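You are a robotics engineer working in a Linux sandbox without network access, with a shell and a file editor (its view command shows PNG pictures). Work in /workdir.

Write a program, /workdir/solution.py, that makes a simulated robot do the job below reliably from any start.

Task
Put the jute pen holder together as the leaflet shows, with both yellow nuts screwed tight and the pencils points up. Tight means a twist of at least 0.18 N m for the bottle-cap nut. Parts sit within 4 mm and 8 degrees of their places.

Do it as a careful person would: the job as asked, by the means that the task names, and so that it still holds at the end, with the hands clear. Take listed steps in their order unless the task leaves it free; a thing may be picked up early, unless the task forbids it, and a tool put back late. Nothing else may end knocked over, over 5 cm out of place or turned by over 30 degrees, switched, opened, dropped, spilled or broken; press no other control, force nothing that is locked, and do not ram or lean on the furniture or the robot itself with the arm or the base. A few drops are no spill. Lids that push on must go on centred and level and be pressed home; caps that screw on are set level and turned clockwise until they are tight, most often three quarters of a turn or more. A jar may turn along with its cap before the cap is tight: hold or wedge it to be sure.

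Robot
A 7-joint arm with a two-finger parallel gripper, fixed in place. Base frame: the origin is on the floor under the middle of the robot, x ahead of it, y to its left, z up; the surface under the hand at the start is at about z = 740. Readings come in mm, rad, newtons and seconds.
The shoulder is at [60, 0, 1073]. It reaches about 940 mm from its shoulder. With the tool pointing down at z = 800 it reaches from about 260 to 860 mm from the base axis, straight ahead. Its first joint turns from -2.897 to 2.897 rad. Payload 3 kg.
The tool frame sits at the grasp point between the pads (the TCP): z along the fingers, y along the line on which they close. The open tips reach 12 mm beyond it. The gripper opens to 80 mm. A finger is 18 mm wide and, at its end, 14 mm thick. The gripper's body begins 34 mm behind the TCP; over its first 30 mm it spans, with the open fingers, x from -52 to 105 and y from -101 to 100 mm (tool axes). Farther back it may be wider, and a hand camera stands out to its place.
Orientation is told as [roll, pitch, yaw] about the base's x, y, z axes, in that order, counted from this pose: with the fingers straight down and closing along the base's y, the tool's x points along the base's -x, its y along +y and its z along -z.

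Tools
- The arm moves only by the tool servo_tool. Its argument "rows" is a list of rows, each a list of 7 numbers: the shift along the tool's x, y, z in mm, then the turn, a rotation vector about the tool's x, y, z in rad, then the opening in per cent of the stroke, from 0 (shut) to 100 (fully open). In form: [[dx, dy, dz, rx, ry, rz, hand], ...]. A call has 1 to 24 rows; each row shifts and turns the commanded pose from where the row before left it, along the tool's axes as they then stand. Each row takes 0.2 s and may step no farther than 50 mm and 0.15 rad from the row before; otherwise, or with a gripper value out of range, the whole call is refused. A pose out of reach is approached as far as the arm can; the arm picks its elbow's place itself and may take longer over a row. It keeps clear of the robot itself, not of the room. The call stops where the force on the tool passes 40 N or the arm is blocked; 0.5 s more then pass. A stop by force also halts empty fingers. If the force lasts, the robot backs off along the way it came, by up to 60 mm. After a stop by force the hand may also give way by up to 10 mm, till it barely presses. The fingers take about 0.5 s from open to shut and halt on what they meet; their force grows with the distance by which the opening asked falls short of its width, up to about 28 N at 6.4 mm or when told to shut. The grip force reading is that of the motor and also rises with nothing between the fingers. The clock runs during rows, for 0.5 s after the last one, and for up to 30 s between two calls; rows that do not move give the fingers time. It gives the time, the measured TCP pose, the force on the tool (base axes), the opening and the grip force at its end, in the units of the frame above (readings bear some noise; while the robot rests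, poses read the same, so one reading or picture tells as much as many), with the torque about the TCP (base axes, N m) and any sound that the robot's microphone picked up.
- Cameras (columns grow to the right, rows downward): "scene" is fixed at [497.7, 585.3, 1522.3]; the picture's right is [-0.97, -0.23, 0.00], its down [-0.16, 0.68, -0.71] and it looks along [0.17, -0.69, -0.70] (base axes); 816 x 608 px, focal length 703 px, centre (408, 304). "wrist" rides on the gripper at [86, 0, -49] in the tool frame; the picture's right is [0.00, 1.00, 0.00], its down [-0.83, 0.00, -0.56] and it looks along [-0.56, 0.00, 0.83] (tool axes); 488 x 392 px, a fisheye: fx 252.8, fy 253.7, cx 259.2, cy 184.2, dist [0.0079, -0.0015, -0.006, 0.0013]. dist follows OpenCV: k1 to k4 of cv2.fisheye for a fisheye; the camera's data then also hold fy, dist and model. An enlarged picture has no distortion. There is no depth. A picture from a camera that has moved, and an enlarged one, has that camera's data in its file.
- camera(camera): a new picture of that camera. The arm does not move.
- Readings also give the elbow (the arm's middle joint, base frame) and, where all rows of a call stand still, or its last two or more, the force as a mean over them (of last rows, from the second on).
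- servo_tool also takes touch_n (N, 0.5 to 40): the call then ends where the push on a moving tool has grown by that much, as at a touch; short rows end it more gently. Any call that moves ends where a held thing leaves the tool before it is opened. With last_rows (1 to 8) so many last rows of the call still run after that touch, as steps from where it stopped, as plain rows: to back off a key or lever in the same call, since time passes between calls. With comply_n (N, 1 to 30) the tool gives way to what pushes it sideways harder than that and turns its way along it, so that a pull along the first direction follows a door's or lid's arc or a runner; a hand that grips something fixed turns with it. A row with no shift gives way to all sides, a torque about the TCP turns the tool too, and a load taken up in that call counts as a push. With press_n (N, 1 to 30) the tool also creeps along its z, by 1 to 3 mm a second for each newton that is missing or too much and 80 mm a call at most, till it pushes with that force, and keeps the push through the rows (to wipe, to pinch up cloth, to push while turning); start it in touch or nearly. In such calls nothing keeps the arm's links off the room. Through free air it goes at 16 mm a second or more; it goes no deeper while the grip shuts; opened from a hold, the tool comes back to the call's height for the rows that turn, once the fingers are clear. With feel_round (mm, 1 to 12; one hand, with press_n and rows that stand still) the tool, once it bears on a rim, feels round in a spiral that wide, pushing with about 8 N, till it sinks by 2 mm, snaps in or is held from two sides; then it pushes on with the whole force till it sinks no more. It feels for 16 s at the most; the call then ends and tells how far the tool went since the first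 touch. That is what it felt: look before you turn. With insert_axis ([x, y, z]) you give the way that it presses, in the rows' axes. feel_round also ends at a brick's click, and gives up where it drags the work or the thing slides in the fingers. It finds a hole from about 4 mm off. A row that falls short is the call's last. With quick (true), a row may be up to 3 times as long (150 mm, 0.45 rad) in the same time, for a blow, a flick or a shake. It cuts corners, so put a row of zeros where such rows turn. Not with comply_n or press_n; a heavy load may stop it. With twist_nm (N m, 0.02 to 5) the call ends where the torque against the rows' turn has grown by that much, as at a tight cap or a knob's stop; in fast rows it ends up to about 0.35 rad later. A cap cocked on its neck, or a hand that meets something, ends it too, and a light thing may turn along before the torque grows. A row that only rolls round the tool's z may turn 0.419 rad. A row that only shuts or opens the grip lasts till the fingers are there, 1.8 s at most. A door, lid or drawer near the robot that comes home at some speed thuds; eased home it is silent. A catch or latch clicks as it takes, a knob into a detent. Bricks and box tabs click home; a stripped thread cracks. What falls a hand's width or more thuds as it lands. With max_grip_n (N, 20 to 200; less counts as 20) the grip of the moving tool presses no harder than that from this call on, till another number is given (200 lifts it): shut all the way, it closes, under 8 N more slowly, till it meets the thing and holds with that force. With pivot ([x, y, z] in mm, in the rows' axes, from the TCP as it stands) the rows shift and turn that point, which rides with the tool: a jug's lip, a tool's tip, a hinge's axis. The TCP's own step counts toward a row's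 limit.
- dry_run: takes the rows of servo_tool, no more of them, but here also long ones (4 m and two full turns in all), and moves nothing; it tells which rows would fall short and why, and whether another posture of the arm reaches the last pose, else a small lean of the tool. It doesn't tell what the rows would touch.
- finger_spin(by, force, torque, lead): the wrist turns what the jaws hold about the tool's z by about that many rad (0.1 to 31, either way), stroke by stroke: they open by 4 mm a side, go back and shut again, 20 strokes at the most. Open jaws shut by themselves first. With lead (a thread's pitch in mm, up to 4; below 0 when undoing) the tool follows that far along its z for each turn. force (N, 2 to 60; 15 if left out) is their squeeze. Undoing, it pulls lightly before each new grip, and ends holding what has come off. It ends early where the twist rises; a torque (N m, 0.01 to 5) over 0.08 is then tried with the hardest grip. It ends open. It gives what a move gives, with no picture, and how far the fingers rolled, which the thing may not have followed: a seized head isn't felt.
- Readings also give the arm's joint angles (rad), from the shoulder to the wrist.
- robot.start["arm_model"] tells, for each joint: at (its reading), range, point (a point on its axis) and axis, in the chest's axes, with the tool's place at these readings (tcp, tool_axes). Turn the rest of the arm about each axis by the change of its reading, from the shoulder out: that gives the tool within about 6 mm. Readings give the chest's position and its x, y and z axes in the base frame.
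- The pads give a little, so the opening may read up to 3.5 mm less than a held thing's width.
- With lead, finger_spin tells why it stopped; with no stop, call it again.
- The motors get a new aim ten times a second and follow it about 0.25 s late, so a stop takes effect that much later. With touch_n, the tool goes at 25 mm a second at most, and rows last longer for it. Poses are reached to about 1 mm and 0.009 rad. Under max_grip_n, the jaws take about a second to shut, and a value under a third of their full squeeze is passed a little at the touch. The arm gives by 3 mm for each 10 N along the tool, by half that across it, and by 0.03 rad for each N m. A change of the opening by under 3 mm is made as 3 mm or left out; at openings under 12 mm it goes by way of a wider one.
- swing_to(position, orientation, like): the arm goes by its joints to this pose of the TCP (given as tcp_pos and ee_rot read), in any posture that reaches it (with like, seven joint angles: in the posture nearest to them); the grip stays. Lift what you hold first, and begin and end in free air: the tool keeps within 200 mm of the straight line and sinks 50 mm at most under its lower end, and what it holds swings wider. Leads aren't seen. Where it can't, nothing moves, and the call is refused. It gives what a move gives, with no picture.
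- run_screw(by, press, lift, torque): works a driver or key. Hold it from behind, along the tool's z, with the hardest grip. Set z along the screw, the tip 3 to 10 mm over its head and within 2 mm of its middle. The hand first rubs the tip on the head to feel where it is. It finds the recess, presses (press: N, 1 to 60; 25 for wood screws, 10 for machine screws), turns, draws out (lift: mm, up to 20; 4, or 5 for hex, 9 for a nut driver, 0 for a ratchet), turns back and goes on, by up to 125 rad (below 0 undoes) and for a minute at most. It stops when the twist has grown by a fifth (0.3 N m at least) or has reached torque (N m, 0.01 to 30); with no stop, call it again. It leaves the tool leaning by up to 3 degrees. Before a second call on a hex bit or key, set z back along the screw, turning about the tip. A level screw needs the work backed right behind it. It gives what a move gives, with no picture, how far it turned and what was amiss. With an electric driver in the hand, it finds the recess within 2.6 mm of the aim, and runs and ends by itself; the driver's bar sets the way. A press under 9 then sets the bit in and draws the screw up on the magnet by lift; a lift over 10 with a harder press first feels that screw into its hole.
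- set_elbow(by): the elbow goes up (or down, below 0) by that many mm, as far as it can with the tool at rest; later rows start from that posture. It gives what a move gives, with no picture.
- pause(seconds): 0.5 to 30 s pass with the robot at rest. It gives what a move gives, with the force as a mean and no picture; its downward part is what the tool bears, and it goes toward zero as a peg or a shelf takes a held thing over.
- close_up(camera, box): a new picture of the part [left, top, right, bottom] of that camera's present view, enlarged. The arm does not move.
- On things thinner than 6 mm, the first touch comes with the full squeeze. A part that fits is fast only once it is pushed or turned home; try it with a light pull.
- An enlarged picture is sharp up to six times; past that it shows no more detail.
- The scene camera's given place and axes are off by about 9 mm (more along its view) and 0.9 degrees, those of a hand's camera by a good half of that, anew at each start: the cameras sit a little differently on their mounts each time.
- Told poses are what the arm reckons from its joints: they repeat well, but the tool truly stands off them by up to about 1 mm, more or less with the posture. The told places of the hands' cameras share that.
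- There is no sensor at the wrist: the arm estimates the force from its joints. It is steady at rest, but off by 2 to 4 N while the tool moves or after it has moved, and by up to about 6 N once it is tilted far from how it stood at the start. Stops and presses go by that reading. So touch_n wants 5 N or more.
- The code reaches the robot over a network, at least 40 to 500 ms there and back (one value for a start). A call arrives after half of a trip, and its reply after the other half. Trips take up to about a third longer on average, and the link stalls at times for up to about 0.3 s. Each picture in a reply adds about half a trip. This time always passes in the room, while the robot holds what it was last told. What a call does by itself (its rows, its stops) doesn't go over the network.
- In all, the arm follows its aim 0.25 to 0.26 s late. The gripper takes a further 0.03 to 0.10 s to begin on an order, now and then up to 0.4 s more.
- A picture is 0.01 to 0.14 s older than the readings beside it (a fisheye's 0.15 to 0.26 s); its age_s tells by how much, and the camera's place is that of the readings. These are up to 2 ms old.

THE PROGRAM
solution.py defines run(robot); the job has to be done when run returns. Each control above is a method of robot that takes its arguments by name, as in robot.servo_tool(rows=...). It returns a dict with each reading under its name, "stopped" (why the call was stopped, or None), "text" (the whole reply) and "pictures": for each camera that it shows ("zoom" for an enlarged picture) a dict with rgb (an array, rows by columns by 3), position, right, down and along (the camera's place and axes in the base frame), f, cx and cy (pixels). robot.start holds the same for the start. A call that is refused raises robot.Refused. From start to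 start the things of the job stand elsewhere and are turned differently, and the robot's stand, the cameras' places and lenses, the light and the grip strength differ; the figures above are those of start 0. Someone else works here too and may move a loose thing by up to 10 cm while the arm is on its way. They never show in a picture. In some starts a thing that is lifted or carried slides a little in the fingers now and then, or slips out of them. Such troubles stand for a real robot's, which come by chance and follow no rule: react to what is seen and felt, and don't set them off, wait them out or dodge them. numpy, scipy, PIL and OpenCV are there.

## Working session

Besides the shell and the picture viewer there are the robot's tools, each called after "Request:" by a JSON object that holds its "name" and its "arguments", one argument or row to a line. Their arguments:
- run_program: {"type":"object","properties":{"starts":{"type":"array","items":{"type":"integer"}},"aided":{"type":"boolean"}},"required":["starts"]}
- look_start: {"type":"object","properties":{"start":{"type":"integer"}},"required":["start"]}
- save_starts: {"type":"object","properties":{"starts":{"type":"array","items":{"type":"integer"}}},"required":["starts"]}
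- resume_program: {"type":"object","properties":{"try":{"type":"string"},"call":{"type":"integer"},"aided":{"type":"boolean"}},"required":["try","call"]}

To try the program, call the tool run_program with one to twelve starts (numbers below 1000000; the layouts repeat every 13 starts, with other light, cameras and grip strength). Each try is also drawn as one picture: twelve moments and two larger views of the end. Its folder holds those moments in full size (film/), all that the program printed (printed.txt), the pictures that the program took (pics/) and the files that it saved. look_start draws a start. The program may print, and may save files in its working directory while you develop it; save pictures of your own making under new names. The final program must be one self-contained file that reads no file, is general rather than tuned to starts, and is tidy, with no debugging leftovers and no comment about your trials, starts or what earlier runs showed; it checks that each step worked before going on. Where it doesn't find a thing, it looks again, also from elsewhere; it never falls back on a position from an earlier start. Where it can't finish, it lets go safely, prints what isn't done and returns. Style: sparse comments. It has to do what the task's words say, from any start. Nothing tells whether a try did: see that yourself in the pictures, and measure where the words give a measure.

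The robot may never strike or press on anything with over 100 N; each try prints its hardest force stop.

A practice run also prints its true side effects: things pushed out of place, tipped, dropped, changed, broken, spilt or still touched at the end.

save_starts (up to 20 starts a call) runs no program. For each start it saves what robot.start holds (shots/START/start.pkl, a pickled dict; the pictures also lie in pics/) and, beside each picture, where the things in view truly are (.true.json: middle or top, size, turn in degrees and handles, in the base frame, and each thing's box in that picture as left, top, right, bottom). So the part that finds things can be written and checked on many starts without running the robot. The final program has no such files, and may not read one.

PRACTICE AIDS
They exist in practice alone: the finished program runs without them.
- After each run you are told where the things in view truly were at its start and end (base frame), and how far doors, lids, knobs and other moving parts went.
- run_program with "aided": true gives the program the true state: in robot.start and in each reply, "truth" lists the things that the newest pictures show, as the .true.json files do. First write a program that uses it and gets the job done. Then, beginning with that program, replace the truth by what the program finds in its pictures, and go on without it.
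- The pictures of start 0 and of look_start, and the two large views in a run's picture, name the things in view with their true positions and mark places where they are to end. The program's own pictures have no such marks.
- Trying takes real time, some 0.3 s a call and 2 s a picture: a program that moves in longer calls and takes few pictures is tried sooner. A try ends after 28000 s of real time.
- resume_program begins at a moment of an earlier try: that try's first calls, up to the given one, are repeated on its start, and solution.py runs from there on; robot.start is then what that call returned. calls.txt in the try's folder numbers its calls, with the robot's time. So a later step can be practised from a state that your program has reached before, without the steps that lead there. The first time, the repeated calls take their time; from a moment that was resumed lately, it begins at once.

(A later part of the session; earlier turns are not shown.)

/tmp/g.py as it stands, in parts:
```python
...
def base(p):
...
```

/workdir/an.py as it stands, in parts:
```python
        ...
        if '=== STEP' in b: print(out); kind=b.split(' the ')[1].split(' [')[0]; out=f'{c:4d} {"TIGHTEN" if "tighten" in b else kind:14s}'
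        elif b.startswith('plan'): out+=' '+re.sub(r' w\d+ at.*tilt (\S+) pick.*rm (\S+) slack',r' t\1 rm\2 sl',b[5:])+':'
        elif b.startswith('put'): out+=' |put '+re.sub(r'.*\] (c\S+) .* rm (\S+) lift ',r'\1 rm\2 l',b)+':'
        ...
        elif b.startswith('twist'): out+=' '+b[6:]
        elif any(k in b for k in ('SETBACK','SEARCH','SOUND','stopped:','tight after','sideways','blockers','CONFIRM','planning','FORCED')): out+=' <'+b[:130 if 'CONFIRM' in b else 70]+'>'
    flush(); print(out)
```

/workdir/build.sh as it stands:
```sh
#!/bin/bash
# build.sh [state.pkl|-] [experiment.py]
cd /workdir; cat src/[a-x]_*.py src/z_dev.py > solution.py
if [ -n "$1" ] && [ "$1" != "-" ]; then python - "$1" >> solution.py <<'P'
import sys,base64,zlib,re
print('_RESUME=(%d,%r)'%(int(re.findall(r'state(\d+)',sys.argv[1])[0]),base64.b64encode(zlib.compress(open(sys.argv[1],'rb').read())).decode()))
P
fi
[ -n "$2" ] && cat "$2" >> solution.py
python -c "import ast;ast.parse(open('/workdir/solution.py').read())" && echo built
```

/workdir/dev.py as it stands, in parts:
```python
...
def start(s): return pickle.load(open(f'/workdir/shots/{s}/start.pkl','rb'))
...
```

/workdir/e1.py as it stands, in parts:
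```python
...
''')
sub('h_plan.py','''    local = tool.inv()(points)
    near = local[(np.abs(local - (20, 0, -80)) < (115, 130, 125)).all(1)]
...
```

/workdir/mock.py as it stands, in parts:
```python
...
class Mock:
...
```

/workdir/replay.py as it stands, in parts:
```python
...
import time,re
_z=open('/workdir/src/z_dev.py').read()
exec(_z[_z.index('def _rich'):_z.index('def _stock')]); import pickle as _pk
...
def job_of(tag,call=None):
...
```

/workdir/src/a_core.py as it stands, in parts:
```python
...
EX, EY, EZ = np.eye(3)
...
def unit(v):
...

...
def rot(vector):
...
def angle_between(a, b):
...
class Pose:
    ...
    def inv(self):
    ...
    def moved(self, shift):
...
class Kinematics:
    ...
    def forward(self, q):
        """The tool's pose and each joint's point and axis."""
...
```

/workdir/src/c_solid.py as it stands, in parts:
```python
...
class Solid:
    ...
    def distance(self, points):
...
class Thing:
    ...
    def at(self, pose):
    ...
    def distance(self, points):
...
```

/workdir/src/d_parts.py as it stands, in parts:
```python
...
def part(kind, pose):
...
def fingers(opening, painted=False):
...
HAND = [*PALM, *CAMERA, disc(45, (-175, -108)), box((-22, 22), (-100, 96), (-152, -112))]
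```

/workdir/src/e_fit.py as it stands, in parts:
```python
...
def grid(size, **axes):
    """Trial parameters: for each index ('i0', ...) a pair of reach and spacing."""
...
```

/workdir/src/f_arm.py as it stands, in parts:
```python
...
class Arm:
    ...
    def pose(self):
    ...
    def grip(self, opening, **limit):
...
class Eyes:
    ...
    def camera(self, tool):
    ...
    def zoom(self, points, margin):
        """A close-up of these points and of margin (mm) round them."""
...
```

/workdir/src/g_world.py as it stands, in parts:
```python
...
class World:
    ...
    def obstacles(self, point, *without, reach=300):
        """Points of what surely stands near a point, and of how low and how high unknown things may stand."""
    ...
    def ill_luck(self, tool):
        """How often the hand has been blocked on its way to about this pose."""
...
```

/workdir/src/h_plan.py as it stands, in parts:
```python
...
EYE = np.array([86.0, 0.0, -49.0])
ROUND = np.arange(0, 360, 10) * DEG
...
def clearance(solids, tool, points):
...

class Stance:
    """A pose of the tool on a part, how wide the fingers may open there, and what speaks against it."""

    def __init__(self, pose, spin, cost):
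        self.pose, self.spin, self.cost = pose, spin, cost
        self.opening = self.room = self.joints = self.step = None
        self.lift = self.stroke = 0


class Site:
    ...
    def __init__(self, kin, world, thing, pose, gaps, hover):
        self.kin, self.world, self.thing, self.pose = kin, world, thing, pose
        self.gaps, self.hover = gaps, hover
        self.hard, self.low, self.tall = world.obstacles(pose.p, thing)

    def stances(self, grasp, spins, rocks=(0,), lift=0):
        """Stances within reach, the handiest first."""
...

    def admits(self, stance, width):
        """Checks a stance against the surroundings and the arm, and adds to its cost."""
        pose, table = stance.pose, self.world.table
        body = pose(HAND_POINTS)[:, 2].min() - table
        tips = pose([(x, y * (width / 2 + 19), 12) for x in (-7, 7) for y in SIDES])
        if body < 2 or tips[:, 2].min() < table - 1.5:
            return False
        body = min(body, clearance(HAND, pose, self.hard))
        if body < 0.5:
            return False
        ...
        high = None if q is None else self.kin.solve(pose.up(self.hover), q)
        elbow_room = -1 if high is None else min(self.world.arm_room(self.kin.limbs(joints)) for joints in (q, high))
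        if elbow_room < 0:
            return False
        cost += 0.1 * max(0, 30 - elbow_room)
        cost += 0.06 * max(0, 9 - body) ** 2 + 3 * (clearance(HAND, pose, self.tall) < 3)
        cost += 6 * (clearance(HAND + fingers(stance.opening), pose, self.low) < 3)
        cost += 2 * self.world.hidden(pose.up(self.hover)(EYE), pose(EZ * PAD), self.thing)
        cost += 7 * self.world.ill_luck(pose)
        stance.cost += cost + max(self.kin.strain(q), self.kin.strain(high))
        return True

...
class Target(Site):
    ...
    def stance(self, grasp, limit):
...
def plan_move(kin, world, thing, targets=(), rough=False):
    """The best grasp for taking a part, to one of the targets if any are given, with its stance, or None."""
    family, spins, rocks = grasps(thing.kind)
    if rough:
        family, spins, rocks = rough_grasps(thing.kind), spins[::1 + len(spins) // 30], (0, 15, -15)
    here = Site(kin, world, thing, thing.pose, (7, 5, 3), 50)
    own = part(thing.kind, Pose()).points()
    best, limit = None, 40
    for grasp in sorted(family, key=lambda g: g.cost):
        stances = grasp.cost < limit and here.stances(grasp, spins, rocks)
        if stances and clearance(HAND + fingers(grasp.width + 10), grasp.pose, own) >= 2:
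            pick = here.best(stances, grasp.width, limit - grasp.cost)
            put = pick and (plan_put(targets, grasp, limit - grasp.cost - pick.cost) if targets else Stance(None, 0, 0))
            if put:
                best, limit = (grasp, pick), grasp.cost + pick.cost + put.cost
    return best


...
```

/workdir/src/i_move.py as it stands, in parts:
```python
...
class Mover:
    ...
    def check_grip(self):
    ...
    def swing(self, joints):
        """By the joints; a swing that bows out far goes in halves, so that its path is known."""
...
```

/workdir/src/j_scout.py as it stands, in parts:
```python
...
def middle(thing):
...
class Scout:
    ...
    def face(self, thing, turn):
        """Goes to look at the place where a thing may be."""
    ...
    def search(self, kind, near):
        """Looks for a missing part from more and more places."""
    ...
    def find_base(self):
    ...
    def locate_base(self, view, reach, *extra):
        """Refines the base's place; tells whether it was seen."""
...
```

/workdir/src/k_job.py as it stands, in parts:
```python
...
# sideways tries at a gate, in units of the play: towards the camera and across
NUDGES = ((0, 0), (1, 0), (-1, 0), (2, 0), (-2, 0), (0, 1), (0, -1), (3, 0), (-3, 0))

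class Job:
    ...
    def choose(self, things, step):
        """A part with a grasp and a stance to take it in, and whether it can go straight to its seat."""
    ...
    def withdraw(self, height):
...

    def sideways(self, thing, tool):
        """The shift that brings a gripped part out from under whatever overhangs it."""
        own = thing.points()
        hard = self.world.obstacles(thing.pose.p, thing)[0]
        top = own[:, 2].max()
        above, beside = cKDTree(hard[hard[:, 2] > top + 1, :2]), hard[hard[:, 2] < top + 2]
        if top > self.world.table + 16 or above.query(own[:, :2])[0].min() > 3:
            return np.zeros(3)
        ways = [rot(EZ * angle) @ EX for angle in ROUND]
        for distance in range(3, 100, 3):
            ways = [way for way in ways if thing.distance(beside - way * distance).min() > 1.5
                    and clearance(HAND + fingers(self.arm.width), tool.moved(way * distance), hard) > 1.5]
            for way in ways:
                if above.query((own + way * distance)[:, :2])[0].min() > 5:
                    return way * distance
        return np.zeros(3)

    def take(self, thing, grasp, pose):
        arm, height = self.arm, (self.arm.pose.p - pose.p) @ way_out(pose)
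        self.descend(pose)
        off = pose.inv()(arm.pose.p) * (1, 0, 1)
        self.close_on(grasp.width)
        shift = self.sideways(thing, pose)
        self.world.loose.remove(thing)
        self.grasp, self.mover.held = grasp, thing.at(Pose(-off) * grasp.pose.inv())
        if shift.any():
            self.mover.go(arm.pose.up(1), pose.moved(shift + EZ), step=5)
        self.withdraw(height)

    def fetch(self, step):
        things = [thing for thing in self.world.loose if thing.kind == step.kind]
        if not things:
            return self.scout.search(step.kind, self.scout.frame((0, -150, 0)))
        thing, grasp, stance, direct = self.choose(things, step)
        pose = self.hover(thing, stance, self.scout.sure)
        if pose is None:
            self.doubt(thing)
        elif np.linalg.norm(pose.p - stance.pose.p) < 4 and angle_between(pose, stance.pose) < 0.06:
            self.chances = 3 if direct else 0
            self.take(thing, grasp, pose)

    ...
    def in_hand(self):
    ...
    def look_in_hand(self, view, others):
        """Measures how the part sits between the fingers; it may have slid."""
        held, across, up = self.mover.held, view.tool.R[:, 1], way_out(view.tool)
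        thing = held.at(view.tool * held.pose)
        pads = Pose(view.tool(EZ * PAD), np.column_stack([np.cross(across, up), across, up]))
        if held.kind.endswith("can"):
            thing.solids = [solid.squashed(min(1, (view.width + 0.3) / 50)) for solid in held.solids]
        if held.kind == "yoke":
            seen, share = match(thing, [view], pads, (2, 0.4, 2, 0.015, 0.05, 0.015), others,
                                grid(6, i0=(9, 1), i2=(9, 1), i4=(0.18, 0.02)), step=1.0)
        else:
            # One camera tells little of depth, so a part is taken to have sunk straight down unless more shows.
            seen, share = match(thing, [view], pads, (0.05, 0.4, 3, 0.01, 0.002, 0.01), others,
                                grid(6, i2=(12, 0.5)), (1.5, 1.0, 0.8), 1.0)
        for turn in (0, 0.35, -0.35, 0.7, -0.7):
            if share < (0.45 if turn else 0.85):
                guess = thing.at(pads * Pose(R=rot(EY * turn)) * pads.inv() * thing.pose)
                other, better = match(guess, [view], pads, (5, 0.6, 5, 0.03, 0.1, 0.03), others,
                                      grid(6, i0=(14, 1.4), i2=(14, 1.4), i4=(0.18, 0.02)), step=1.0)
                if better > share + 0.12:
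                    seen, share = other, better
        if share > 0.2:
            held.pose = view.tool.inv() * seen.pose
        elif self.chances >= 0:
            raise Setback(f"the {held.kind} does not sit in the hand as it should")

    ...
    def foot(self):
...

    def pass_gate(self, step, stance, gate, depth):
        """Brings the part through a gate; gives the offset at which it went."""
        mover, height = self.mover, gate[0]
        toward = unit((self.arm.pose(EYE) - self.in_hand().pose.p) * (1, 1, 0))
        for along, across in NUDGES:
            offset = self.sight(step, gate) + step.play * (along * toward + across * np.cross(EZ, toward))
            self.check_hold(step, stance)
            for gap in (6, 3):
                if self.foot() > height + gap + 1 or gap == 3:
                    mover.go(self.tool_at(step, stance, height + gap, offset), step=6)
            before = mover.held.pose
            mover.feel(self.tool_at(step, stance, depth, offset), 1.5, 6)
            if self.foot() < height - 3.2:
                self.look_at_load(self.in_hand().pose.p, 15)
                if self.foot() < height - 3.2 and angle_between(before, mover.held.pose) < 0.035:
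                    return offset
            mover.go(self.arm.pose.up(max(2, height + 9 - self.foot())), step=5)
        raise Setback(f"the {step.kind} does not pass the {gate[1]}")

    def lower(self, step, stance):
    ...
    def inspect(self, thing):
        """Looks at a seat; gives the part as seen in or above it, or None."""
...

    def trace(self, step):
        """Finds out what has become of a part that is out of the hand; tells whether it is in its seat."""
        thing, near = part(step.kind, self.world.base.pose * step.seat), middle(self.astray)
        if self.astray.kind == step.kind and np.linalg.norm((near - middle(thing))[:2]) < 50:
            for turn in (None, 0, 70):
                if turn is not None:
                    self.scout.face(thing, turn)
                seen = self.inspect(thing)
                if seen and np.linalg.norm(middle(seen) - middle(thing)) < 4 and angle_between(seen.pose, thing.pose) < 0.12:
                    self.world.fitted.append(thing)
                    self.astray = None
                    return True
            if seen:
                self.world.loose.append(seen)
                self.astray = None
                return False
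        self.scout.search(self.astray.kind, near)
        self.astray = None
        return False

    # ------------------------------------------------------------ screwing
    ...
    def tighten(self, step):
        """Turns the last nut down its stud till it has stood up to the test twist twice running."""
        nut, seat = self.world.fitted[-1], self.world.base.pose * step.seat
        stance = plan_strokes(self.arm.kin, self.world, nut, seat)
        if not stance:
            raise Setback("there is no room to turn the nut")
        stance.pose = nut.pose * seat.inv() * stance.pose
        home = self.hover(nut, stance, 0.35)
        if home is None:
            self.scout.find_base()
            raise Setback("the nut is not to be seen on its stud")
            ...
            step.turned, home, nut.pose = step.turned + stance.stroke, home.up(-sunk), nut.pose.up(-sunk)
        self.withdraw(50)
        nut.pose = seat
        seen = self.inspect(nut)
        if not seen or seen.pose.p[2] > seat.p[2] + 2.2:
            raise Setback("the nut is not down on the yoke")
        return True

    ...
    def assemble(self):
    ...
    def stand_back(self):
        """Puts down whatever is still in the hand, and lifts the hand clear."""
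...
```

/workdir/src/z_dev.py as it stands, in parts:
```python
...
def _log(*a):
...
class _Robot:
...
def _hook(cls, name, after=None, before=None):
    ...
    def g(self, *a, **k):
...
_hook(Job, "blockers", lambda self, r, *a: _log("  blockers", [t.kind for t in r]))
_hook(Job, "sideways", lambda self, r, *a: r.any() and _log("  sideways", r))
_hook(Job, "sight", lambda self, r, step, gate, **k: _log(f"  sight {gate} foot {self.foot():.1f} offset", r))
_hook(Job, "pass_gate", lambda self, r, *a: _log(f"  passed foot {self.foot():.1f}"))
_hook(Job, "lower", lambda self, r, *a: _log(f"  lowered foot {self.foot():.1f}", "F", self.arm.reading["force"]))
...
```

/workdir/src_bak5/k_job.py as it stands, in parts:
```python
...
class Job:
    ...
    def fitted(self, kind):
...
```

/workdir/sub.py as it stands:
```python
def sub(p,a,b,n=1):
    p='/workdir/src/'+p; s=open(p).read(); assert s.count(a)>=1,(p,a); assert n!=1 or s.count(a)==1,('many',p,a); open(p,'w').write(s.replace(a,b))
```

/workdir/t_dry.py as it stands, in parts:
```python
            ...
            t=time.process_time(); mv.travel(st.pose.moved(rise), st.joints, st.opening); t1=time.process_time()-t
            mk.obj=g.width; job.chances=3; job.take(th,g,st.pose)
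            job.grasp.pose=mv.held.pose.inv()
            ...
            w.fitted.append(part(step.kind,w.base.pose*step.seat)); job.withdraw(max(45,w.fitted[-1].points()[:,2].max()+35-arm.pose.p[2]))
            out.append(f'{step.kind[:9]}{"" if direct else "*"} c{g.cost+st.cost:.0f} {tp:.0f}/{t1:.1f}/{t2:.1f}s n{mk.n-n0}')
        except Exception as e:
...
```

View /workdir/v/a.png

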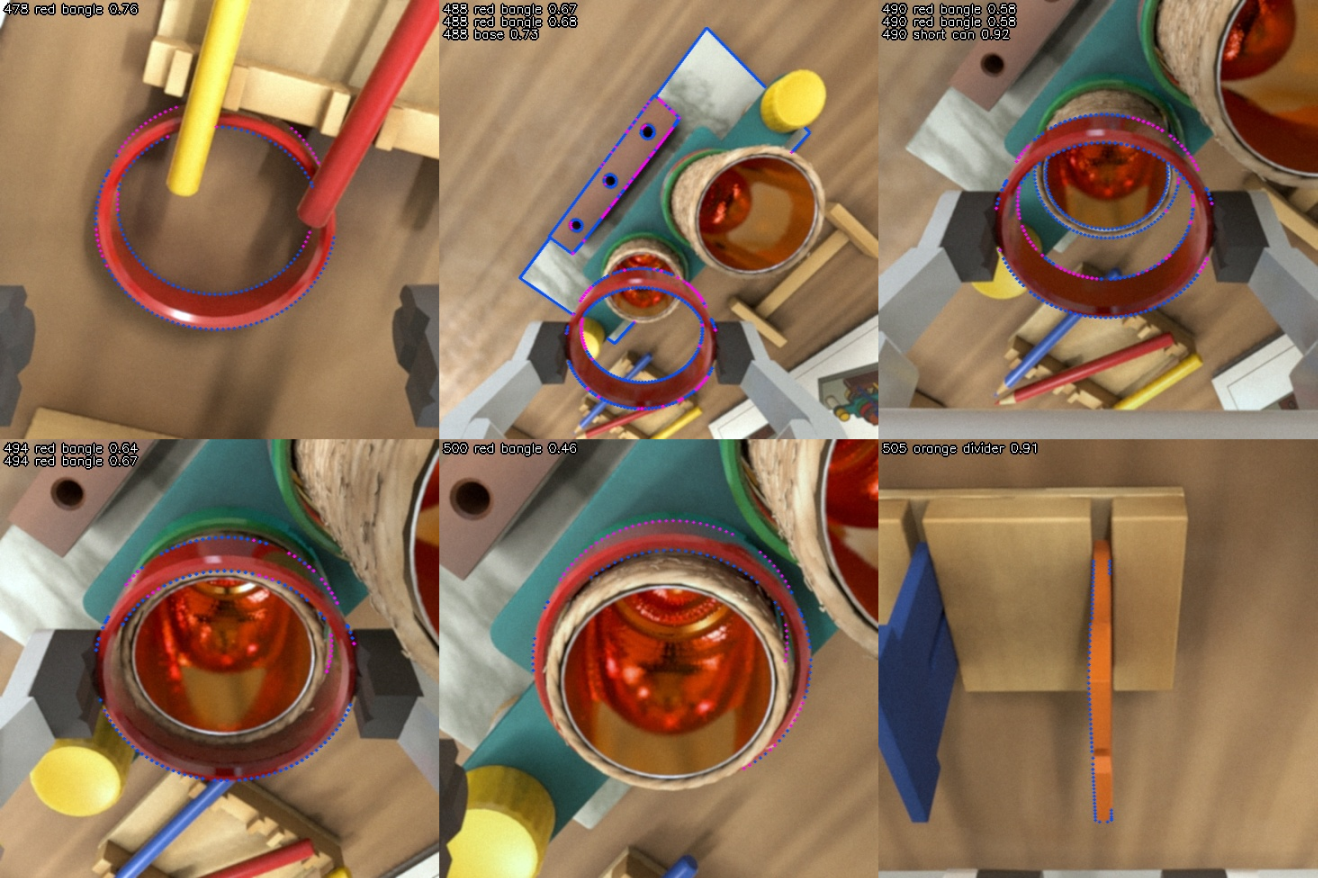

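```bash
cd /workdir && cat > e2.py <<'EOF'
from sub import sub
sub('h_plan.py','''class Stance:
''','''def exits(thing, points):
    """The shifts that bring a flat part out from under whatever overhangs it, the shortest first."""
    own = thing.points()
    top = own[:, 2].max()
    points = points[np.linalg.norm(points - thing.pose.p, axis=1) < 200]
    above, beside = cKDTree(points[points[:, 2] > top + 1, :2]), points[points[:, 2] < top + 1]
    if np.ptp(own[:, 2]) > 16 or thing.kind == "yoke" or above.query(own[:, :2])[0].min() > 3:
        return [np.zeros(3)]
    found = []
    for angle in ROUND:
        for shift in np.outer(range(3, 100, 3), rot(EZ * angle) @ EX):
            if len(beside) and thing.distance(beside - shift).min() < 1.5:
                break
            if above.query((own + shift)[:, :2])[0].min() > 4:
                found.append(shift)
                break
    return sorted(found, key=np.linalg.norm) or [np.zeros(3)]


class Stance:
''')
sub('h_plan.py','''        self.opening = self.room = self.joints = self.step = None
''','''        self.opening = self.room = self.joints = self.step = self.exit = None
''')
sub('h_plan.py','''        self.hard, self.low, self.tall = world.obstacles(pose.p, thing)
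''','''        self.hard, self.low, self.tall = world.obstacles(pose.p, thing)
        self.exits = [np.zeros(3)]
''')
sub('h_plan.py','''        cost += 7 * self.world.ill_luck(pose)
''','''        stance.exit = next((shift for shift in self.exits if self.slides(pose, width, shift)), None)
        cost += 7 * self.world.ill_luck(pose) + 8 * (stance.exit is None)
''')
sub('h_plan.py','''    def admits(self, stance, width):
''','''    def slides(self, tool, width, shift):
        shares = np.linspace(1, 0, int(np.ceil(np.linalg.norm(shift) / 5)), endpoint=False)
        return all(clearance(HAND + fingers(width), tool.moved(shift * share), self.hard) > 1.5 for share in shares)

    def admits(self, stance, width):
''')
sub('h_plan.py','''    own = part(thing.kind, Pose()).points()
    best, limit = None, 40
''','''    here.exits = exits(thing, here.hard)
    own = part(thing.kind, Pose()).points()
    best, limit = None, 40
''')
s=open('src/k_job.py').read()
a=s.index('    def sideways(self'); b=s.index('    def take(self')
s=s[:a]+s[b:]
open('src/k_job.py','w').write(s)
sub('k_job.py','def take(self, thing, grasp, pose):','def take(self, thing, grasp, pose, shift):')
sub('k_job.py','''        shift = self.sideways(thing, pose)
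''','')
sub('k_job.py','if shift.any():','if np.any(shift):')
sub('k_job.py','self.take(thing, grasp, pose)','self.take(thing, grasp, pose, stance.exit)')
sub('z_dev.py','''_hook(Job, "sideways", lambda self, r, *a: r.any() and _log("  sideways", r))
''','''_hook(Job, "take", before=lambda self, *a: (a[-1] is None or a[-1].any()) and _log("  sideways", a[-1]))
''')
EOF
python e2.py; sed -i 's/job.take(th,g,st.pose)/job.take(th,g,st.pose,st.exit)/; s/c{g.cost+st.cost:.0f} /c{g.cost+st.cost:.0f} {"" if st.exit is not None and not st.exit.any() else st.exit} /' t_dry.py
cat > t_exit.py <<'EOF'
exec(open('/workdir/mock.py').read())
job=job_of(sys.argv[1]+'/',int(sys.argv[2])); w=job.world; step=job.left[0]; w.mishaps=[]
things=[t for t in w.loose if t.kind==step.kind]
t=time.process_time(); ex=exits(things[0],w.obstacles(things[0].pose.p,things[0])[0]); print(np.round(ex),time.process_time()-t)
t=time.process_time(); th,g,st,d=job.choose(things,step); print(g.cost,st.cost,st.room,st.exit,d,time.process_time()-t, st.pose.R)
im=np.full((800,800,3),255,np.uint8); c=th.pose.p
def dots(P,col):
    for p in P: cv2.circle(im,(int(400+3*(p[0]-c[0])),int(400-3*(p[1]-c[1]))),1,col,-1)
H=w.obstacles(c,th)[0]; dots(H[H[:,2]<w.table+12],(160,160,160)); dots(H[H[:,2]>w.table+12],(0,0,0)); dots(th.points(),(0,0,255))
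F=st.pose(np.vstack([s.cloud for s in fingers(g.width)])); dots(F[F[:,2]<w.table+24],(255,0,0))
for e in ex: dots([c+e],(0,160,0))
if st.exit is not None: dots(th.points()+st.exit,(0,200,0))
cv2.imwrite('v/a.png',im)
EOF
export OMP_NUM_THREADS=1; python t_exit.py 023_start57 465
```

```text
[[ 18.  15.   0.]
 [ 15.  18.   0.]
 [ 12.  21.   0.]
 [ 23.  13.   0.]
 [  9.  25.   0.]
 [ 25.   9.   0.]
 [ 30.   5.   0.]
 [  5.  30.   0.]
 [ 33.   0.   0.]
 [  0.  36.   0.]
 [ 35.  -6.   0.]
 [ -7.  41.   0.]
 [ 39. -14.   0.]
 [-18.  51.   0.]] 0.16359559599999995
0.1 4.184389059762727 1.787971419891619 [ 9.235 25.372  0.   ] True 2.648268287 [[-0.492 -0.866 -0.087]
 [-0.853  0.5   -0.15 ]
 [ 0.174  0.    -0.985]]
```

View /workdir/v/a.png

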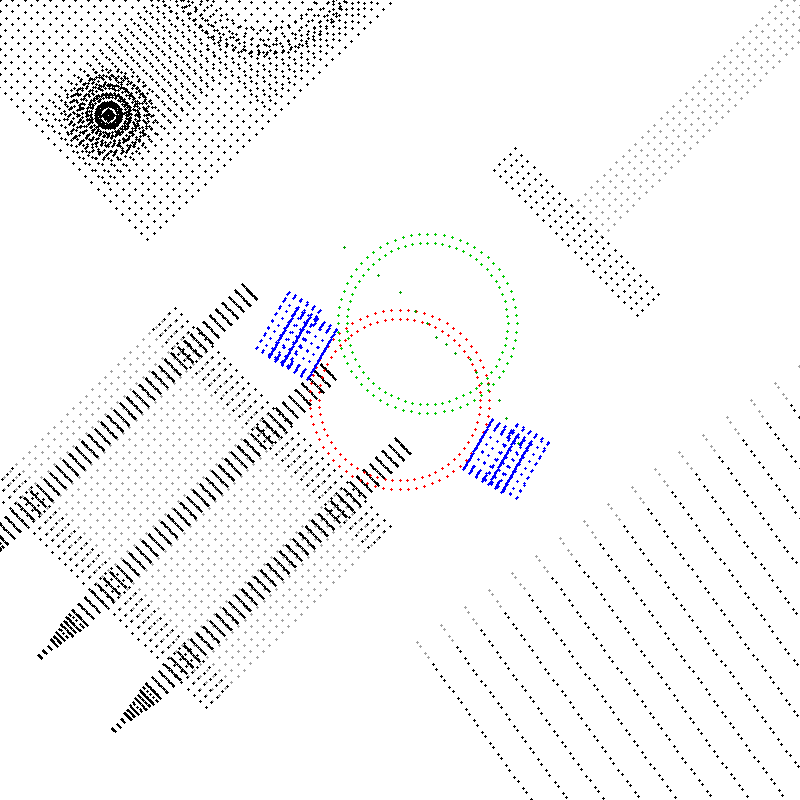

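```bash
cd /workdir && cat > e3.py <<'EOF'
from sub import sub
# 5
sub('k_job.py','''                                grid(6, i2=(12, 0.5)), (1.5, 1.0, 0.8), 1.0)
        for turn in (0, 0.35, -0.35, 0.7, -0.7):
            if share < (0.45 if turn else 0.85):
''','''                                grid(6, i2=(12, 0.5)), (1.5, 1.0, 0.8), 1.0)
        for turn in (0, 0.35, -0.35, 0.7, -0.7):
            if share < 0.4:
''')
sub('k_job.py','if better > share + 0.12:','if better > share + 0.2:')
EOF
grep -h -A3 "fit .*pencil\|fit .* can\|fit reel\|fit nut" runs/023_start57/log.txt | sed -n 1,5p; for r in runs/023_start*; do python - $r <<'EOF'
import sys,re,numpy as np
r=sys.argv[1]; held=None; prev=None
L=open(r+'/log.txt').read().split('\n')
for i,l in enumerate(L):
    if 'taken width' in l: held=True
    if 'lowered' in l or 'slipped' in l: held=None
    m=re.search(r'\[ *(\d+).*fit (.*?) +sh (\S+) d \[(.*?)\] deg \[(.*?)\]',l)
    if m and held:
        d=np.array(m[4].split(),float); g=np.array(m[5].split(),float)
        key=(m[1],m[2])
        if key!=(prev and prev[0]):
            first=(float(m[3]),d,g,L[i+1][20:] if 'truth' in L[i+1] else '')
            if m[2]!='base' and np.abs(d).max()>2.5: print(r[-7:],m[1],m[2],'FIRST',m[3],d,g,first[3].strip()[:70])
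        elif float(m[3])>first[0]+.12: print(r[-7:],m[1],m[2],'FREE',first[0],'->',m[3],d,g,'|',first[3].strip()[10:45],'->',L[i+1][20:].strip()[10:60] if 'truth' in L[i+1] else '')
        prev=(key,)
EOF
done
```

```text
[   0    0.0] === STEP fit the short can [33. 16. 18.]
[  17   26.9]       grip (80,) -> 79.9 0.1 F [0.9, 0.1, -0.7]
[  20   29.4]       grip (30,) -> 30.4 0.1 F [1.0, 0.2, -0.9]
[  22   29.4] stock table 740.0 clutter 3956 wall -416.0 corr [ 0.9  -2.01 -2.71  0.03  0.21 -0.61]
--
start52 72 short can FREE 0.8 -> 0.93 [ 1.63 -0.34 -0.57] [ 0.3  1.3 -0.3] | [ 0.91  1.91 -0.11] tilt 1 mine 0.7 -> [ 1.27  0.76 -0.76] tilt 1 mine 1.6
start52 458 red bangle FREE 0.56 -> 0.72 [ 0.16 -0.03 -0.3 ] [ 0.1 -0.8 -0. ] | [0.61 0.2  0.22] tilt 1 mine 0.3 -> [ 0.79  0.39 -0.16] tilt 1 mine 1.1
start55 292 nut FREE 0.57 -> 0.82 [ 5.47  0.2  -2.67] [-0.2  4.2  0. ] | [-0.34 -0.35 -1.15] tilt 0 mine 0.1 -> [ 4.22 -2.58 -3.63] tilt 0 mine 4.3
start55 338 nut FREE 0.49 -> 0.65 [ 1.76 -0.4  -0.21] [ 0.6 -0.2 -0.3] | [ 4.63 -2.25 -3.82] tilt 4 mine 0.2 -> [ 6.04 -3.4  -3.95] tilt 4 mine 0.9
start55 557 blue divider FREE 0.72 -> 0.91 [ 0.77 -0.04 -0.47] [-0.   0.1  0.5] | [ 0.11  0.4  -0.13] tilt 0 mine 0.2 -> [ 0.41 -0.29 -1.52] tilt 0 mine 0.3
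start56 286 nut FREE 0.59 -> 0.86 [-0.69  0.02  1.08] [ 0.1 -1.5  0. ] | [-0.47 -0.45  0.06] tilt 0 mine 0.0 -> [-1.   -0.39  0.56] tilt 0 mine 1.5
start56 292 nut FREE 0.5 -> 0.64 [-0.86 -0.03  0.12] [ 0.6 -0.5  0. ] | [-0.49 -0.37  0.8 ] tilt 0 mine 0.4 -> [-1.3 -0.2  1.3] tilt 0 mine 1.0
start56 586 blue divider FREE 0.42 -> 0.55 [-0.73 -0.05 -0.66] [-0.1 -0.4 -0.1] | [ 0.18  0.07 -0.03] tilt 1 mine 0.3 -> [-4.99  7.44  0.61] tilt 1 mine 19.4
start56 588 blue divider FREE 0.29 -> 0.65 [0.22 0.03 2.25] [ 0.1 -0.1  0.1] | [-4.58  7.22  0.4 ] tilt 1 mine 19. -> [ 0.56 -0.16  1.06] tilt 1 mine 0.7
start57 143 reel FREE 0.69 -> 0.94 [-1.27  0.18  5.1 ] [ 1.2 -2.9 -0.1] | [-0.95 -1.4  -1.53] tilt 17 mine 16 -> [-0.02 -0.51  1.1 ] tilt 17 mine 17.1
start57 603 red pencil FREE 0.52 -> 0.66 [ 7.01  0.13 -1.61] [ 0.3 -3.6  0.1] | [-0.2   0.41  0.55] tilt 0 mine 0.3 -> [ 4.53 -4.31 -0.87] tilt 0 mine 3.7
start57 605 red pencil FREE 0.46 -> 0.72 [-5.02  0.09  1.74] [-0.2  4.1  0.1] | [ 4.34 -4.94 -2.37] tilt 4 mine 0.3 -> [ 0.96 -1.52  0.03] tilt 4 mine 4.2
start57 659 yellow pencil FREE 0.67 -> 0.81 [-2.28  0.16  2.92] [0.4 7.1 0.1] | [ 0.25  0.47 -1.57] tilt 3 mine 0.1 -> [-2.6   0.84  1.04] tilt 3 mine 7.1
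start59 149 reel FREE 0.35 -> 0.65 [ 3.54  0.04 -3.18] [-0.8  0.9  0. ] | [-3.18 -2.18  0.69] tilt 17 mine 16 -> [-0.66  0.   -0.32] tilt 17 mine 17.3
start62 97 tall can FREE 0.78 -> 0.94 [ 2.01 -0.07  0.23] [-0.7  0.8 -0.5] | [-0.53 -0.57  0.52] tilt 1 mine 0.3 -> [0.14 0.56 0.37] tilt 1 mine 1.1
start62 213 nut FREE 0.61 -> 0.80 [ 3.21  0.03 -1.92] [-0.2  3.5  0. ] | [-0.63 -0.09 -0.16] tilt 0 mine 0.5 -> [ 1.07  2.21 -1.7 ] tilt 0 mine 3.9
start62 331 nut FREE 0.61 -> 0.76 [0.06 0.06 0.27] [-0.3 -1.8 -0. ] |  -> 
start63 217 nut FREE 0.65 -> 0.88 [ 0.97  0.14 -1.08] [ 0.4  0.9 -0. ] |  -> 
start63 585 yellow pencil FREE 0.7 -> 0.91 [5.02 0.07 1.29] [-0.2  8.2  0. ] | [-0.05 -0.4  -0.04] tilt 0 mine 0.0 -> [2.84 2.89 1.04] tilt 0 mine 8.2
start63 637 yellow pencil FREE 0.79 -> 0.92 [1.25 0.23 5.2 ] [ 0.2 -4.1  0.2] | [2.09 3.29 2.58] tilt 7 mine 0.5 -> [2.88 4.38 7.91] tilt 7 mine 4.5
start64 280 nut FREE 0.38 -> 0.67 [-1.57 -0.59 -0.97] [-1.6 -1.8 -0.2] | [ 0.71 -0.94  0.12] tilt 2 mine 14. -> [0.21 0.62 0.92] tilt 2 mine 13.4
```

```bash
cd /workdir && cat > e3.py <<'EOF'
from sub import sub
sub('k_job.py','''        for turn in (0, 0.35, -0.35, 0.7, -0.7):
            if share < (0.45 if turn else 0.85):
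                guess = thing.at(pads * Pose(R=rot(EY * turn)) * pads.inv() * thing.pose)
''','''        for sunk, turn in ((0, 0), (20, 0), (0, 0.35), (0, -0.35), (0, 0.7), (0, -0.7)):
            if share < 0.4:
                guess = thing.at(pads * Pose(-EZ * sunk, rot(EY * turn)) * pads.inv() * thing.pose)
''')
sub('k_job.py','if better > share + 0.12:','if better > share + 0.2:')
sub('k_job.py','NUDGES = ((0, 0), (1, 0), (-1, 0), (2, 0), (-2, 0), (0, 1), (0, -1), (3, 0), (-3, 0))','NUDGES = ((0, 0), (0, 0), (1, 0), (-1, 0), (2, 0), (-2, 0), (0, 1), (0, -1), (3.5, 0), (-3.5, 0))')
sub('k_job.py','''    def pass_gate(self, step, stance, gate, depth):
''','''    def note_touch(self, height):
        """A part that has met a gate has its foot at that height, which tells how far it is from the camera."""
        pose, error = self.in_hand().pose, height - self.foot()
        ray = unit(pose.p - self.arm.pose(EYE))
        if 0.8 < abs(error) < 9:
            self.mover.held.pose = self.arm.pose.inv() * pose.moved(ray * error / min(ray[2], -0.5))

    def pass_gate(self, step, stance, gate, depth):
''')
sub('k_job.py','''                    return offset
''','''                    return offset
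            elif step.kind != "yoke":
                self.note_touch(height)
''')
sub('k_job.py','''    def trace(self, step):
        """Finds out what has become of a part that is out of the hand; tells whether it is in its seat."""
        thing, near = part(step.kind, self.world.base.pose * step.seat), middle(self.astray)
        if self.astray.kind == step.kind and np.linalg.norm((near - middle(thing))[:2]) < 50:
            for turn in (None, 0, 70):
                if turn is not None:
                    self.scout.face(thing, turn)
                seen = self.inspect(thing)
                if seen and np.linalg.norm(middle(seen) - middle(thing)) < 4 and angle_between(seen.pose, thing.pose) < 0.12:
                    self.world.fitted.append(thing)
                    self.astray = None
                    return True
            if seen:
                self.world.loose.append(seen)
                self.astray = None
                return False
        self.scout.search(self.astray.kind, near)
        self.astray = None
        return False
''','''    def verify(self, thing, step):
        """Whether a part is in its seat, and how it was seen. If need be, looks at the base and from other sides."""
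        for turn in (None, 0, 70):
            if turn is not None:
                self.scout.face(thing, turn)
                if not self.scout.locate_base(self.eyes.zoom(self.world.base.points()[::200], 10), 8, thing):
                    self.scout.find_base()
            thing.pose = self.world.base.pose * step.seat
            seen = self.inspect(thing)
            off = middle(seen) - middle(thing) if seen else EZ * 99
            if np.linalg.norm(off) < 4 and angle_between(seen.pose, thing.pose) < 0.12 and off[2] * step.screw < 2.2:
                return True, seen
        return False, seen

    def trace(self, step):
        """Finds out what has become of a part that is out of the hand; tells whether it is in its seat."""
        thing, near = part(step.kind, self.world.base.pose * step.seat), middle(self.astray)
        close = self.astray.kind == step.kind and np.linalg.norm((near - middle(thing))[:2]) < 50
        seated, seen = self.verify(thing, step) if close else (False, None)
        if seated:
            self.world.fitted.append(thing)
        elif seen:
            self.world.loose.append(seen)
        else:
            self.scout.search(self.astray.kind, near)
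        self.astray = None
        return seated
''')
sub('k_job.py','''        self.withdraw(50)
        nut.pose = seat
        seen = self.inspect(nut)
        if not seen or seen.pose.p[2] > seat.p[2] + 2.2:
            raise''','''        step.turned = full
        self.withdraw(50)
        self.scout.locate_base(self.eyes.zoom(self.world.base.points()[::200], 10), 8)
        if not self.verify(nut, step)[0]:
            raise''')
sub('z_dev.py','''_hook(Job, "pass_gate"''','''_hook(Job, "note_touch", before=lambda self, h: _log(f"  touch error {h - self.foot():.1f}"))
_hook(Job, "pass_gate"''')
EOF
python e3.py; sed -i "s/'FORCED'))/'FORCED','touch error'))/; s/elif b.startswith('plan'):/elif b.startswith('plan '):/" an.py; python an.py 023_start54 | cut -c1-600 | sed -n 7,16p; grep -n "" runs/023_start54/log.txt | sed -n '/tighten/,$p' | sed -n 1,75p | cut -c1-220
```

```text
 160 reel           c0.1+0.0 t-10 rm25.0 sl 151: 86 |put c2.3 rm10.6 l0: 86 b73 86 b96(e1.8) 90(e2.0) > STOP1 low17.8 95(e1.8) True
 187 yoke           c2.9+0.4 t16 rm3.8 sl 130: 77 |put c0.3 rm13.7 l0: 69 b73 71 t50 62 > 56 s66 67 > 65 b61(e1.6) 59 > STOP1 low52.5 64 True
 224 nut            c0.1+0.0 t-10 rm17.5 sl 194: 99(e1.6) |put c0.0 rm3.3 l0: 91(e1.7) b92 94(e1.9) b77 STOP3 94 b73 90(e2.0) > STOP1 low59.9 94(e1.8) True
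 252 TIGHTEN        93 . . . . . . . - <stopped: stopped in row 3: the torque grew by the amount asked; the co> T <stopped: stopped in row 10: the torque grew by the amount asked; the c> T 37(e3.6) <!!! SETBACK the nut is not down on the yoke>
 304 TIGHTEN        94 <stopped: stopped in row 2: the torque grew by the amount asked; the co> T <stopped: stopped in row 6: the torque grew by the amount asked; the co> T 6(e8.5) <!!! SETBACK the nut is not down on the yoke>
 320 TIGHTEN        90 <stopped: stopped in row 3: the torque grew by the amount asked; the co> T <stopped: stopped in row 2: the torque grew by the amount asked; the co> T 1(e11.4) <!!! SETBACK the nut is not down on the yoke>
 338 TIGHTEN        89 <stopped: stopped in row 3: the torque grew by the amount asked; the co> T <stopped: stopped in row 2: the torque grew by the amount asked; the co> T 1(e12.7) <!!! SETBACK the nut is not down on the yoke>
 357 TIGHTEN        89 <!!! SETBACK the nut does not come tight>
 362 TIGHTEN        88 <stopped: stopped in row 2: the torque grew by the amount asked; the co> T <stopped: stopped in row 2: the torque grew by the amount asked; the co> T 0 <!!! SETBACK the nut is not down on the yoke>
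 379 TIGHTEN        84 <stopped: stopped in row 2: the torque grew by the amount asked; the co> T <stopped: stopped in row 3: the torque grew by the amount asked; the co> T 0 <!!! SETBACK the nut is not down on the yoke>
279:[ 252  467.6] === STEP tighten the nut [105.  16.  57.]
280:[ 252  467.6] STATE nut
281:[ 252  467.6]   strokes c2.1 hd -110 tilt -0 op 36 rm 2.7 stroke 140
282:[ 256  476.9]     fit nut            sh 0.93 d [ 0.26 -0.17 -0.37] deg [-0. -0.  0.] 0.0s
283:[ 256  476.9]         truth err [-0.1  -0.3  -1.09] tilt 0 mine 0.0
284:[ 258  481.9]       move ok err [ 0.1   0.   -0.21] mrad [-4. -0. -2.] F [0.0, 0.1, 1.1] touch
285:[ 259  483.4]       grip (16,) -> 29.3 25.8 F [-0.1, -0.5, 1.3] T [-0.02, 0.06, -0.16] off [ 0.1  -0.1  -0.01]
286:[ 260  487.6]       move ok err [-0.    0.    0.69] mrad [-1. -0. -8.] F [0.1, 0.1, 3.1] T [-0.07, 0.0, -0.18]
287:[ 261  488.9]       grip (36,) -> 36.1 0.0 F [-0.8, 0.7, 0.4] T [-0.06, -0.08, -0.19] off [-0.    0.   -0.71]
288:[ 261  488.9]   twist .
289:[ 263  494.8]       grip (16,) -> 28.9 26.1 F [0.8, 1.2, -0.7] T [-0.07, 0.04, -0.07] off [0.1 0.2 0. ]
290:[ 264  499.3]       move ok err [-0.1   0.    0.28] mrad [ 0. -2. -1.] F [0.1, -0.2, -0.9] T [0.03, -0.04, -0.22]
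291:[ 265  500.7]       grip (36,) -> 35.7 0.0 F [0.1, 0.0, -0.9] T [0.03, 0.02, -0.21] off [-0.1  -0.1   0.28]
292:[ 265  500.7]   twist .
293:[ 268  507.9]       grip (16,) -> 29.3 26.0 F [-0.2, 1.7, -0.5] T [-0.14, 0.0, -0.19] off [0.  0.1 0.1]
294:[ 269  512.3]       move ok err [-0.8  -0.5   0.97] mrad [-0.  2. -3.] F [-1.4, -2.5, 1.9] T [-0.07, -0.15, -0.26]
295:[ 270  514.0]       grip (36,) -> 36.1 0.1 F [-0.5, 0.2, -1.2] T [-0.03, -0.14, -0.32] off [-0.8  -0.5   0.97]
296:[ 270  514.0]   twist .
297:[ 272  519.9]       grip (16,) -> 29.3 25.5 F [-0.8, -1.9, -0.2] T [0.17, 0.13, -0.06] off [-0.1 -0.7  0.3]
298:[ 273  524.4]       move ok err [-0.   -0.2   0.55] mrad [2. 2. 1.] F [-0.2, 0.8, -2.3] T [-0.11, -0.3, -0.1]
299:[ 274  525.8]       grip (36,) -> 36.1 0.1 F [-0.1, 0.7, -2.0] T [-0.17, -0.28, -0.04] off [-0.1  -0.3   0.55]
300:[ 274  525.8]   twist .
301:[ 276  531.8]       grip (16,) -> 28.9 26.1 F [-1.0, 0.3, -1.6] T [-0.08, -0.04, -0.26] off [0.  0.  0.1]
302:[ 277  536.2]       move ok err [-0.5  -0.3   1.04] mrad [-5.  1. -5.] F [0.8, 0.7, 1.5] T [0.1, -0.09, -0.17]
303:[ 278  537.7]       grip (36,) -> 35.7 0.1 F [0.3, -0.1, 0.6] T [0.19, -0.05, -0.02] off [-0.3  -0.4   0.04]
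304:[ 278  537.7]   twist .
305:[ 280  543.6]       grip (16,) -> 29.3 26.3 F [-1.3, -1.3, -0.3] T [0.09, -0.19, -0.33] off [-0.1 -0.3 -0.1]
306:[ 281  548.1]       move ok err [ 0.1  -0.3   0.63] mrad [-2.  1. -3.] F [0.3, 0.7, 1.7] T [-0.25, 0.07, 0.01]
307:[ 282  549.4]       grip (36,) -> 36.5 0.4 F [-1.0, 2.1, 0.7] T [-0.16, -0.2, -0.16] off [-0.    0.    0.13]
308:[ 282  549.4]   twist .
309:[ 284  555.7]       grip (16,) -> 29.3 26.3 F [1.4, 0.1, 0.9] T [0.08, -0.15, -0.23] off [-0.2  0.  -0.2]
310:[ 285  560.2]       move ok err [-0.4  -0.2   0.82] mrad [ 1. -4. -3.] F [0.2, 0.9, 2.5] T [0.1, -0.11, -0.36]
311:[ 286  561.6]       grip (36,) -> 36.5 1.0 F [0.1, 1.0, 1.1] T [0.04, -0.15, -0.25] off [-0.2  -0.3   0.32]
312:[ 286  561.6]   twist .
313:[ 288  567.6]       grip (16,) -> 28.5 25.9 F [-0.1, -0.8, -0.1] T [0.07, -0.08, -0.18] off [-0.1  0.   0. ]
314:[ 289  570.4]       move ok err [-0.   -0.3  -0.09] mrad [-3.  0. -2.] F [-0.6, -1.4, -0.1] T [-0.11, -0.12, -0.11]
315:[ 290  574.3]       move ok err [-1.2   0.1   0.61] mrad [-0. -0.  6.] F [-4.2, 0.6, 4.3] T [-0.24, 0.11, 0.1]
316:[ 291  576.2]       grip (36,) -> 35.7 0.1 F [-0.2, 1.2, 0.4] T [-0.24, -0.14, -0.1] off [-1.2   0.1   0.61]
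317:[ 291  576.2]   twist -
318:[ 293  582.1]       grip (16,) -> 29.3 26.3 F [-0.4, -1.6, -0.2] T [-0.09, -0.03, -0.1] off [-0.6 -0.9  0. ]
319:[ 294  583.4]   stopped: stopped in row 3: the torque grew by the amount asked; the commanded pose is now the measured one F [1.2, 2.0, -0.5] T [-0.11, 0.17, -0.35]
320:[ 294  583.4]       move STOP err [-0.8  -0.4   0.09] mrad [ -0.   3. 270.] F [1.2, 2.0, -0.5] T [-0.11, 0.17, -0.35]
321:[ 295  586.1]       move ok err [-1.2  -0.9   1.09] mrad [-1.  2. 21.] F [-7.0, -3.2, 4.7] T [0.01, -0.3, 0.02]
322:[ 296  588.0]       grip (36,) -> 36.1 0.0 F [0.4, 1.7, 1.1] T [-0.17, -0.16, -0.18] off [-1.4  -0.9   1.19]
323:[ 296  588.0]   twist T
324:[ 298  591.3]       grip (16,) -> 29.3 26.0 F [-0.2, -1.3, -0.3] T [-0.3, 0.02, -0.06] off [-0.3 -0.7 -0.1]
325:[ 299  595.0]   stopped: stopped in row 10: the torque grew by the amount asked; the commanded pose is now the measured one F [-0.5, -0.5, 0.1] T [-0.07, 0.05, -0.28]
326:[ 299  595.0]       move STOP err [-0.9  -0.8  -0.11] mrad [ 1.  1. 41.] F [-0.5, -0.5, 0.1] T [-0.07, 0.05, -0.28]
327:[ 300  597.2]       move ok err [-1.8  -0.8   0.89] mrad [ 1.  3. 21.] F [-7.0, -4.2, 5.9] T [-0.13, -0.35, 0.28]
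328:[ 301  599.1]       grip (36,) -> 35.7 0.0 F [0.2, 0.5, 1.2] T [-0.26, 0.02, -0.28] off [-1.9  -0.8   0.89]
329:[ 301  599.1]   twist T
330:[ 304  602.2]     fit nut            sh 0.37 d [-1.22 -0.7   2.41] deg [ 0.4 -0.2  0. ] 0.1s
331:[ 304  602.2]         truth err [ 1.43 -2.83  1.69] tilt 0 mine 0.5
332:[ 304  602.2] !!! SETBACK the nut is not down on the yoke
333:[ 304  602.2] === STEP tighten the nut [105.  16.  57.]
334:[ 304  602.2] STATE nut
335:[ 304  602.2]   strokes c2.1 hd -110 tilt -0 op 36 rm 2.7 stroke 140
336:[ 306  607.1]     fit nut            sh 0.94 d [-3.24  1.87 -0.55] deg [-0. -0.  0.] 0.0s
337:[ 306  607.1]         truth err [-0.6  -0.26 -1.27] tilt 0 mine 0.0
338:[ 308  612.0]       move ok err [-0.2   0.06  0.77] mrad [ 5. -1. -2.] F [0.6, 0.3, 0.0] touch
339:[ 309  613.5]       grip (16,) -> 28.9 25.7 F [0.1, 0.0, 0.2] T [-0.06, -0.19, -0.19] off [-0.3  -0.04  0.87]
340:[ 310  614.8]   stopped: stopped in row 2: the torque grew by the amount asked; the commanded pose is now the measured one F [-0.1, 1.9, 0.5] T [-0.14, -0.11, -0.27]
341:[ 310  614.8]       move STOP err [-0.3   0.06  0.77] mrad [  4.  -1. 302.] F [-0.1, 1.9, 0.5] T [-0.14, -0.11, -0.27]
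342:[ 311  618.2]       move ok err [-0.9  -0.84  1.07] mrad [-0.  1.  7.] F [-4.2, -1.7, 4.6] T [-0.01, 0.04, -0.01]
343:[ 312  620.0]       grip (36,) -> 35.7 0.2 F [0.2, -0.3, -0.2] T [0.07, -0.15, -0.18] off [-0.9  -0.84  1.07]
344:[ 312  620.0]   twist T
345:[ 314  623.4]       grip (16,) -> 28.5 26.8 F [-2.7, -1.2, -1.5] T [0.34, -0.37, 0.14] off [-0.3 -0.2 -0.2]
346:[ 315  626.1]   stopped: stopped in row 6: the torque grew by the amount asked; the commanded pose is now the measured one F [1.6, 1.2, 0.3] T [-0.14, 0.03, -0.38]
347:[ 315  626.1]       move STOP err [-0.2  -0.24  0.17] mrad [ -1.   1. 186.] F [1.6, 1.2, 0.3] T [-0.14, 0.03, -0.38]
348:[ 316  629.8]       move ok err [-1.7  -0.84  0.87] mrad [-0.  2. 23.] F [-6.3, -2.3, 3.9] T [-0.09, -0.15, 0.34]
349:[ 317  631.5]       grip (36,) -> 36.1 0.0 F [0.6, 1.3, 0.0] T [-0.21, -0.04, -0.13] off [-1.7  -0.94  0.97]
350:[ 317  631.5]   twist T
351:[ 320  635.0]     fit nut            sh 0.06 d [-0.6  -0.18  6.04] deg [0.  0.1 0. ] 0.1s
352:[ 320  635.0]         truth err [ 5.04 -4.31  5.32] tilt 0 mine 0.1
353:[ 320  635.0] !!! SETBACK the nut is not down on the yoke
```

```bash
cd /workdir && cat > x_drop.py <<'EOF'
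_LIM=[12,3300]
_D={}
def _force(job):
    arm=job.arm; _D['stage']=None; o=arm.opening
    _log("FORCED drop", job.mover.held.kind, "from", round(job.foot()))
    arm.grip(min(80,arm.width+8)); arm.grip(o)
def _armed(self, r, *a, **k):
    if self.left[0].screw: return
    i=18-len(self.left); rng=_D['rng']
    if i>=_D['first'] and i not in _D['done'] and _D['n']<5:
        _D['done'].add(i)
        if rng.random()<_D['p'].get(self.left[0].kind.split()[-1],.6): _D['stage']=int(rng.choice([1,2,3,3,9,9])); _D['n']+=1
_hook(Job,'close_on',_armed)
def _cg(self):
    if self.held and _D.get('stage'):
        if _D['stage']==1: _force(_S['job'])
        elif _D['stage']<9: _D['stage']-=1
_hook(Mover,'check_grip',before=_cg)
def _sw(self,joints):
    if self.held and _D.get('stage'):
        q=self.arm.joints+(joints-self.arm.joints)*_D['rng'].uniform(.1,.6)
        self.arm.swing(self.kin.forward(q)[0],q); _force(_S['job']); self.check_grip()
_hook(Mover,'swing',before=_sw)
def _experiment(job):
    rng=_D['rng']=np.random.default_rng(int(np.asarray(job.arm.robot.start['pictures']['scene']['rgb']).sum()))
    _D.update(first=int(rng.choice([0,0,0,2,2,4,5,7,9,13,13,15])),done=set(),n=0,p={'bangle':.3})
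    job.assemble(); job.stand_back()
EOF
export OMP_NUM_THREADS=1; python t_dry.py 023_start57 023_start60 && ./build.sh - x_drop.py
```

```text
023_start57 short can c0  0/0.0/0.0s n16; tall can c0  0/0.0/0.0s n17; reel c0  2/0.0/0.0s n16; reel* c14  4/0.1/0.2s n19; yoke c3  1/0.0/0.0s n17; nut c0  0/0.1/0.0s n17; nut c0  0/0.1/0.0s n17; red bangl c0  2/0.0/0.0s n17; green ban c0  1/0.1/0.0s n17; green ban c0  3/0.0/0.0s n17; red bangl c4 [ 9.235 25.372  0.   ] 3/0.1/0.1s n18; orange di c2  0/0.1/0.0s n17; blue divi c2  0/0.1/0.0s n17; red penci c2  4/0.0/0.1s n16; yellow pe c0  0/0.1/0.2s n16; blue penc c0  0/0.0/0.2s n16 23
023_start60 short can c0  0/0.0/0.0s n16; tall can c1  1/0.0/0.2s n18; reel c0  2/0.1/0.1s n16; reel c0  2/0.1/0.1s n17; yoke c4  0/0.1/0.0s n17; nut c1  1/0.1/0.0s n17; nut c0  0/0.1/0.0s n17; red bangl c0  3/0.1/0.0s n17; green ban c0  1/0.1/0.0s n17; green ban c0  3/0.0/0.0s n17; red bangl c0  1/0.1/0.1s n17; orange di c1  0/0.1/0.1s n17; blue divi c0  0/0.1/0.0s n17; red penci c1  1/0.0/0.2s n16; yellow pe c0  0/0.0/0.2s n16; blue penc c0  0/0.0/0.2s n16 18
built
```

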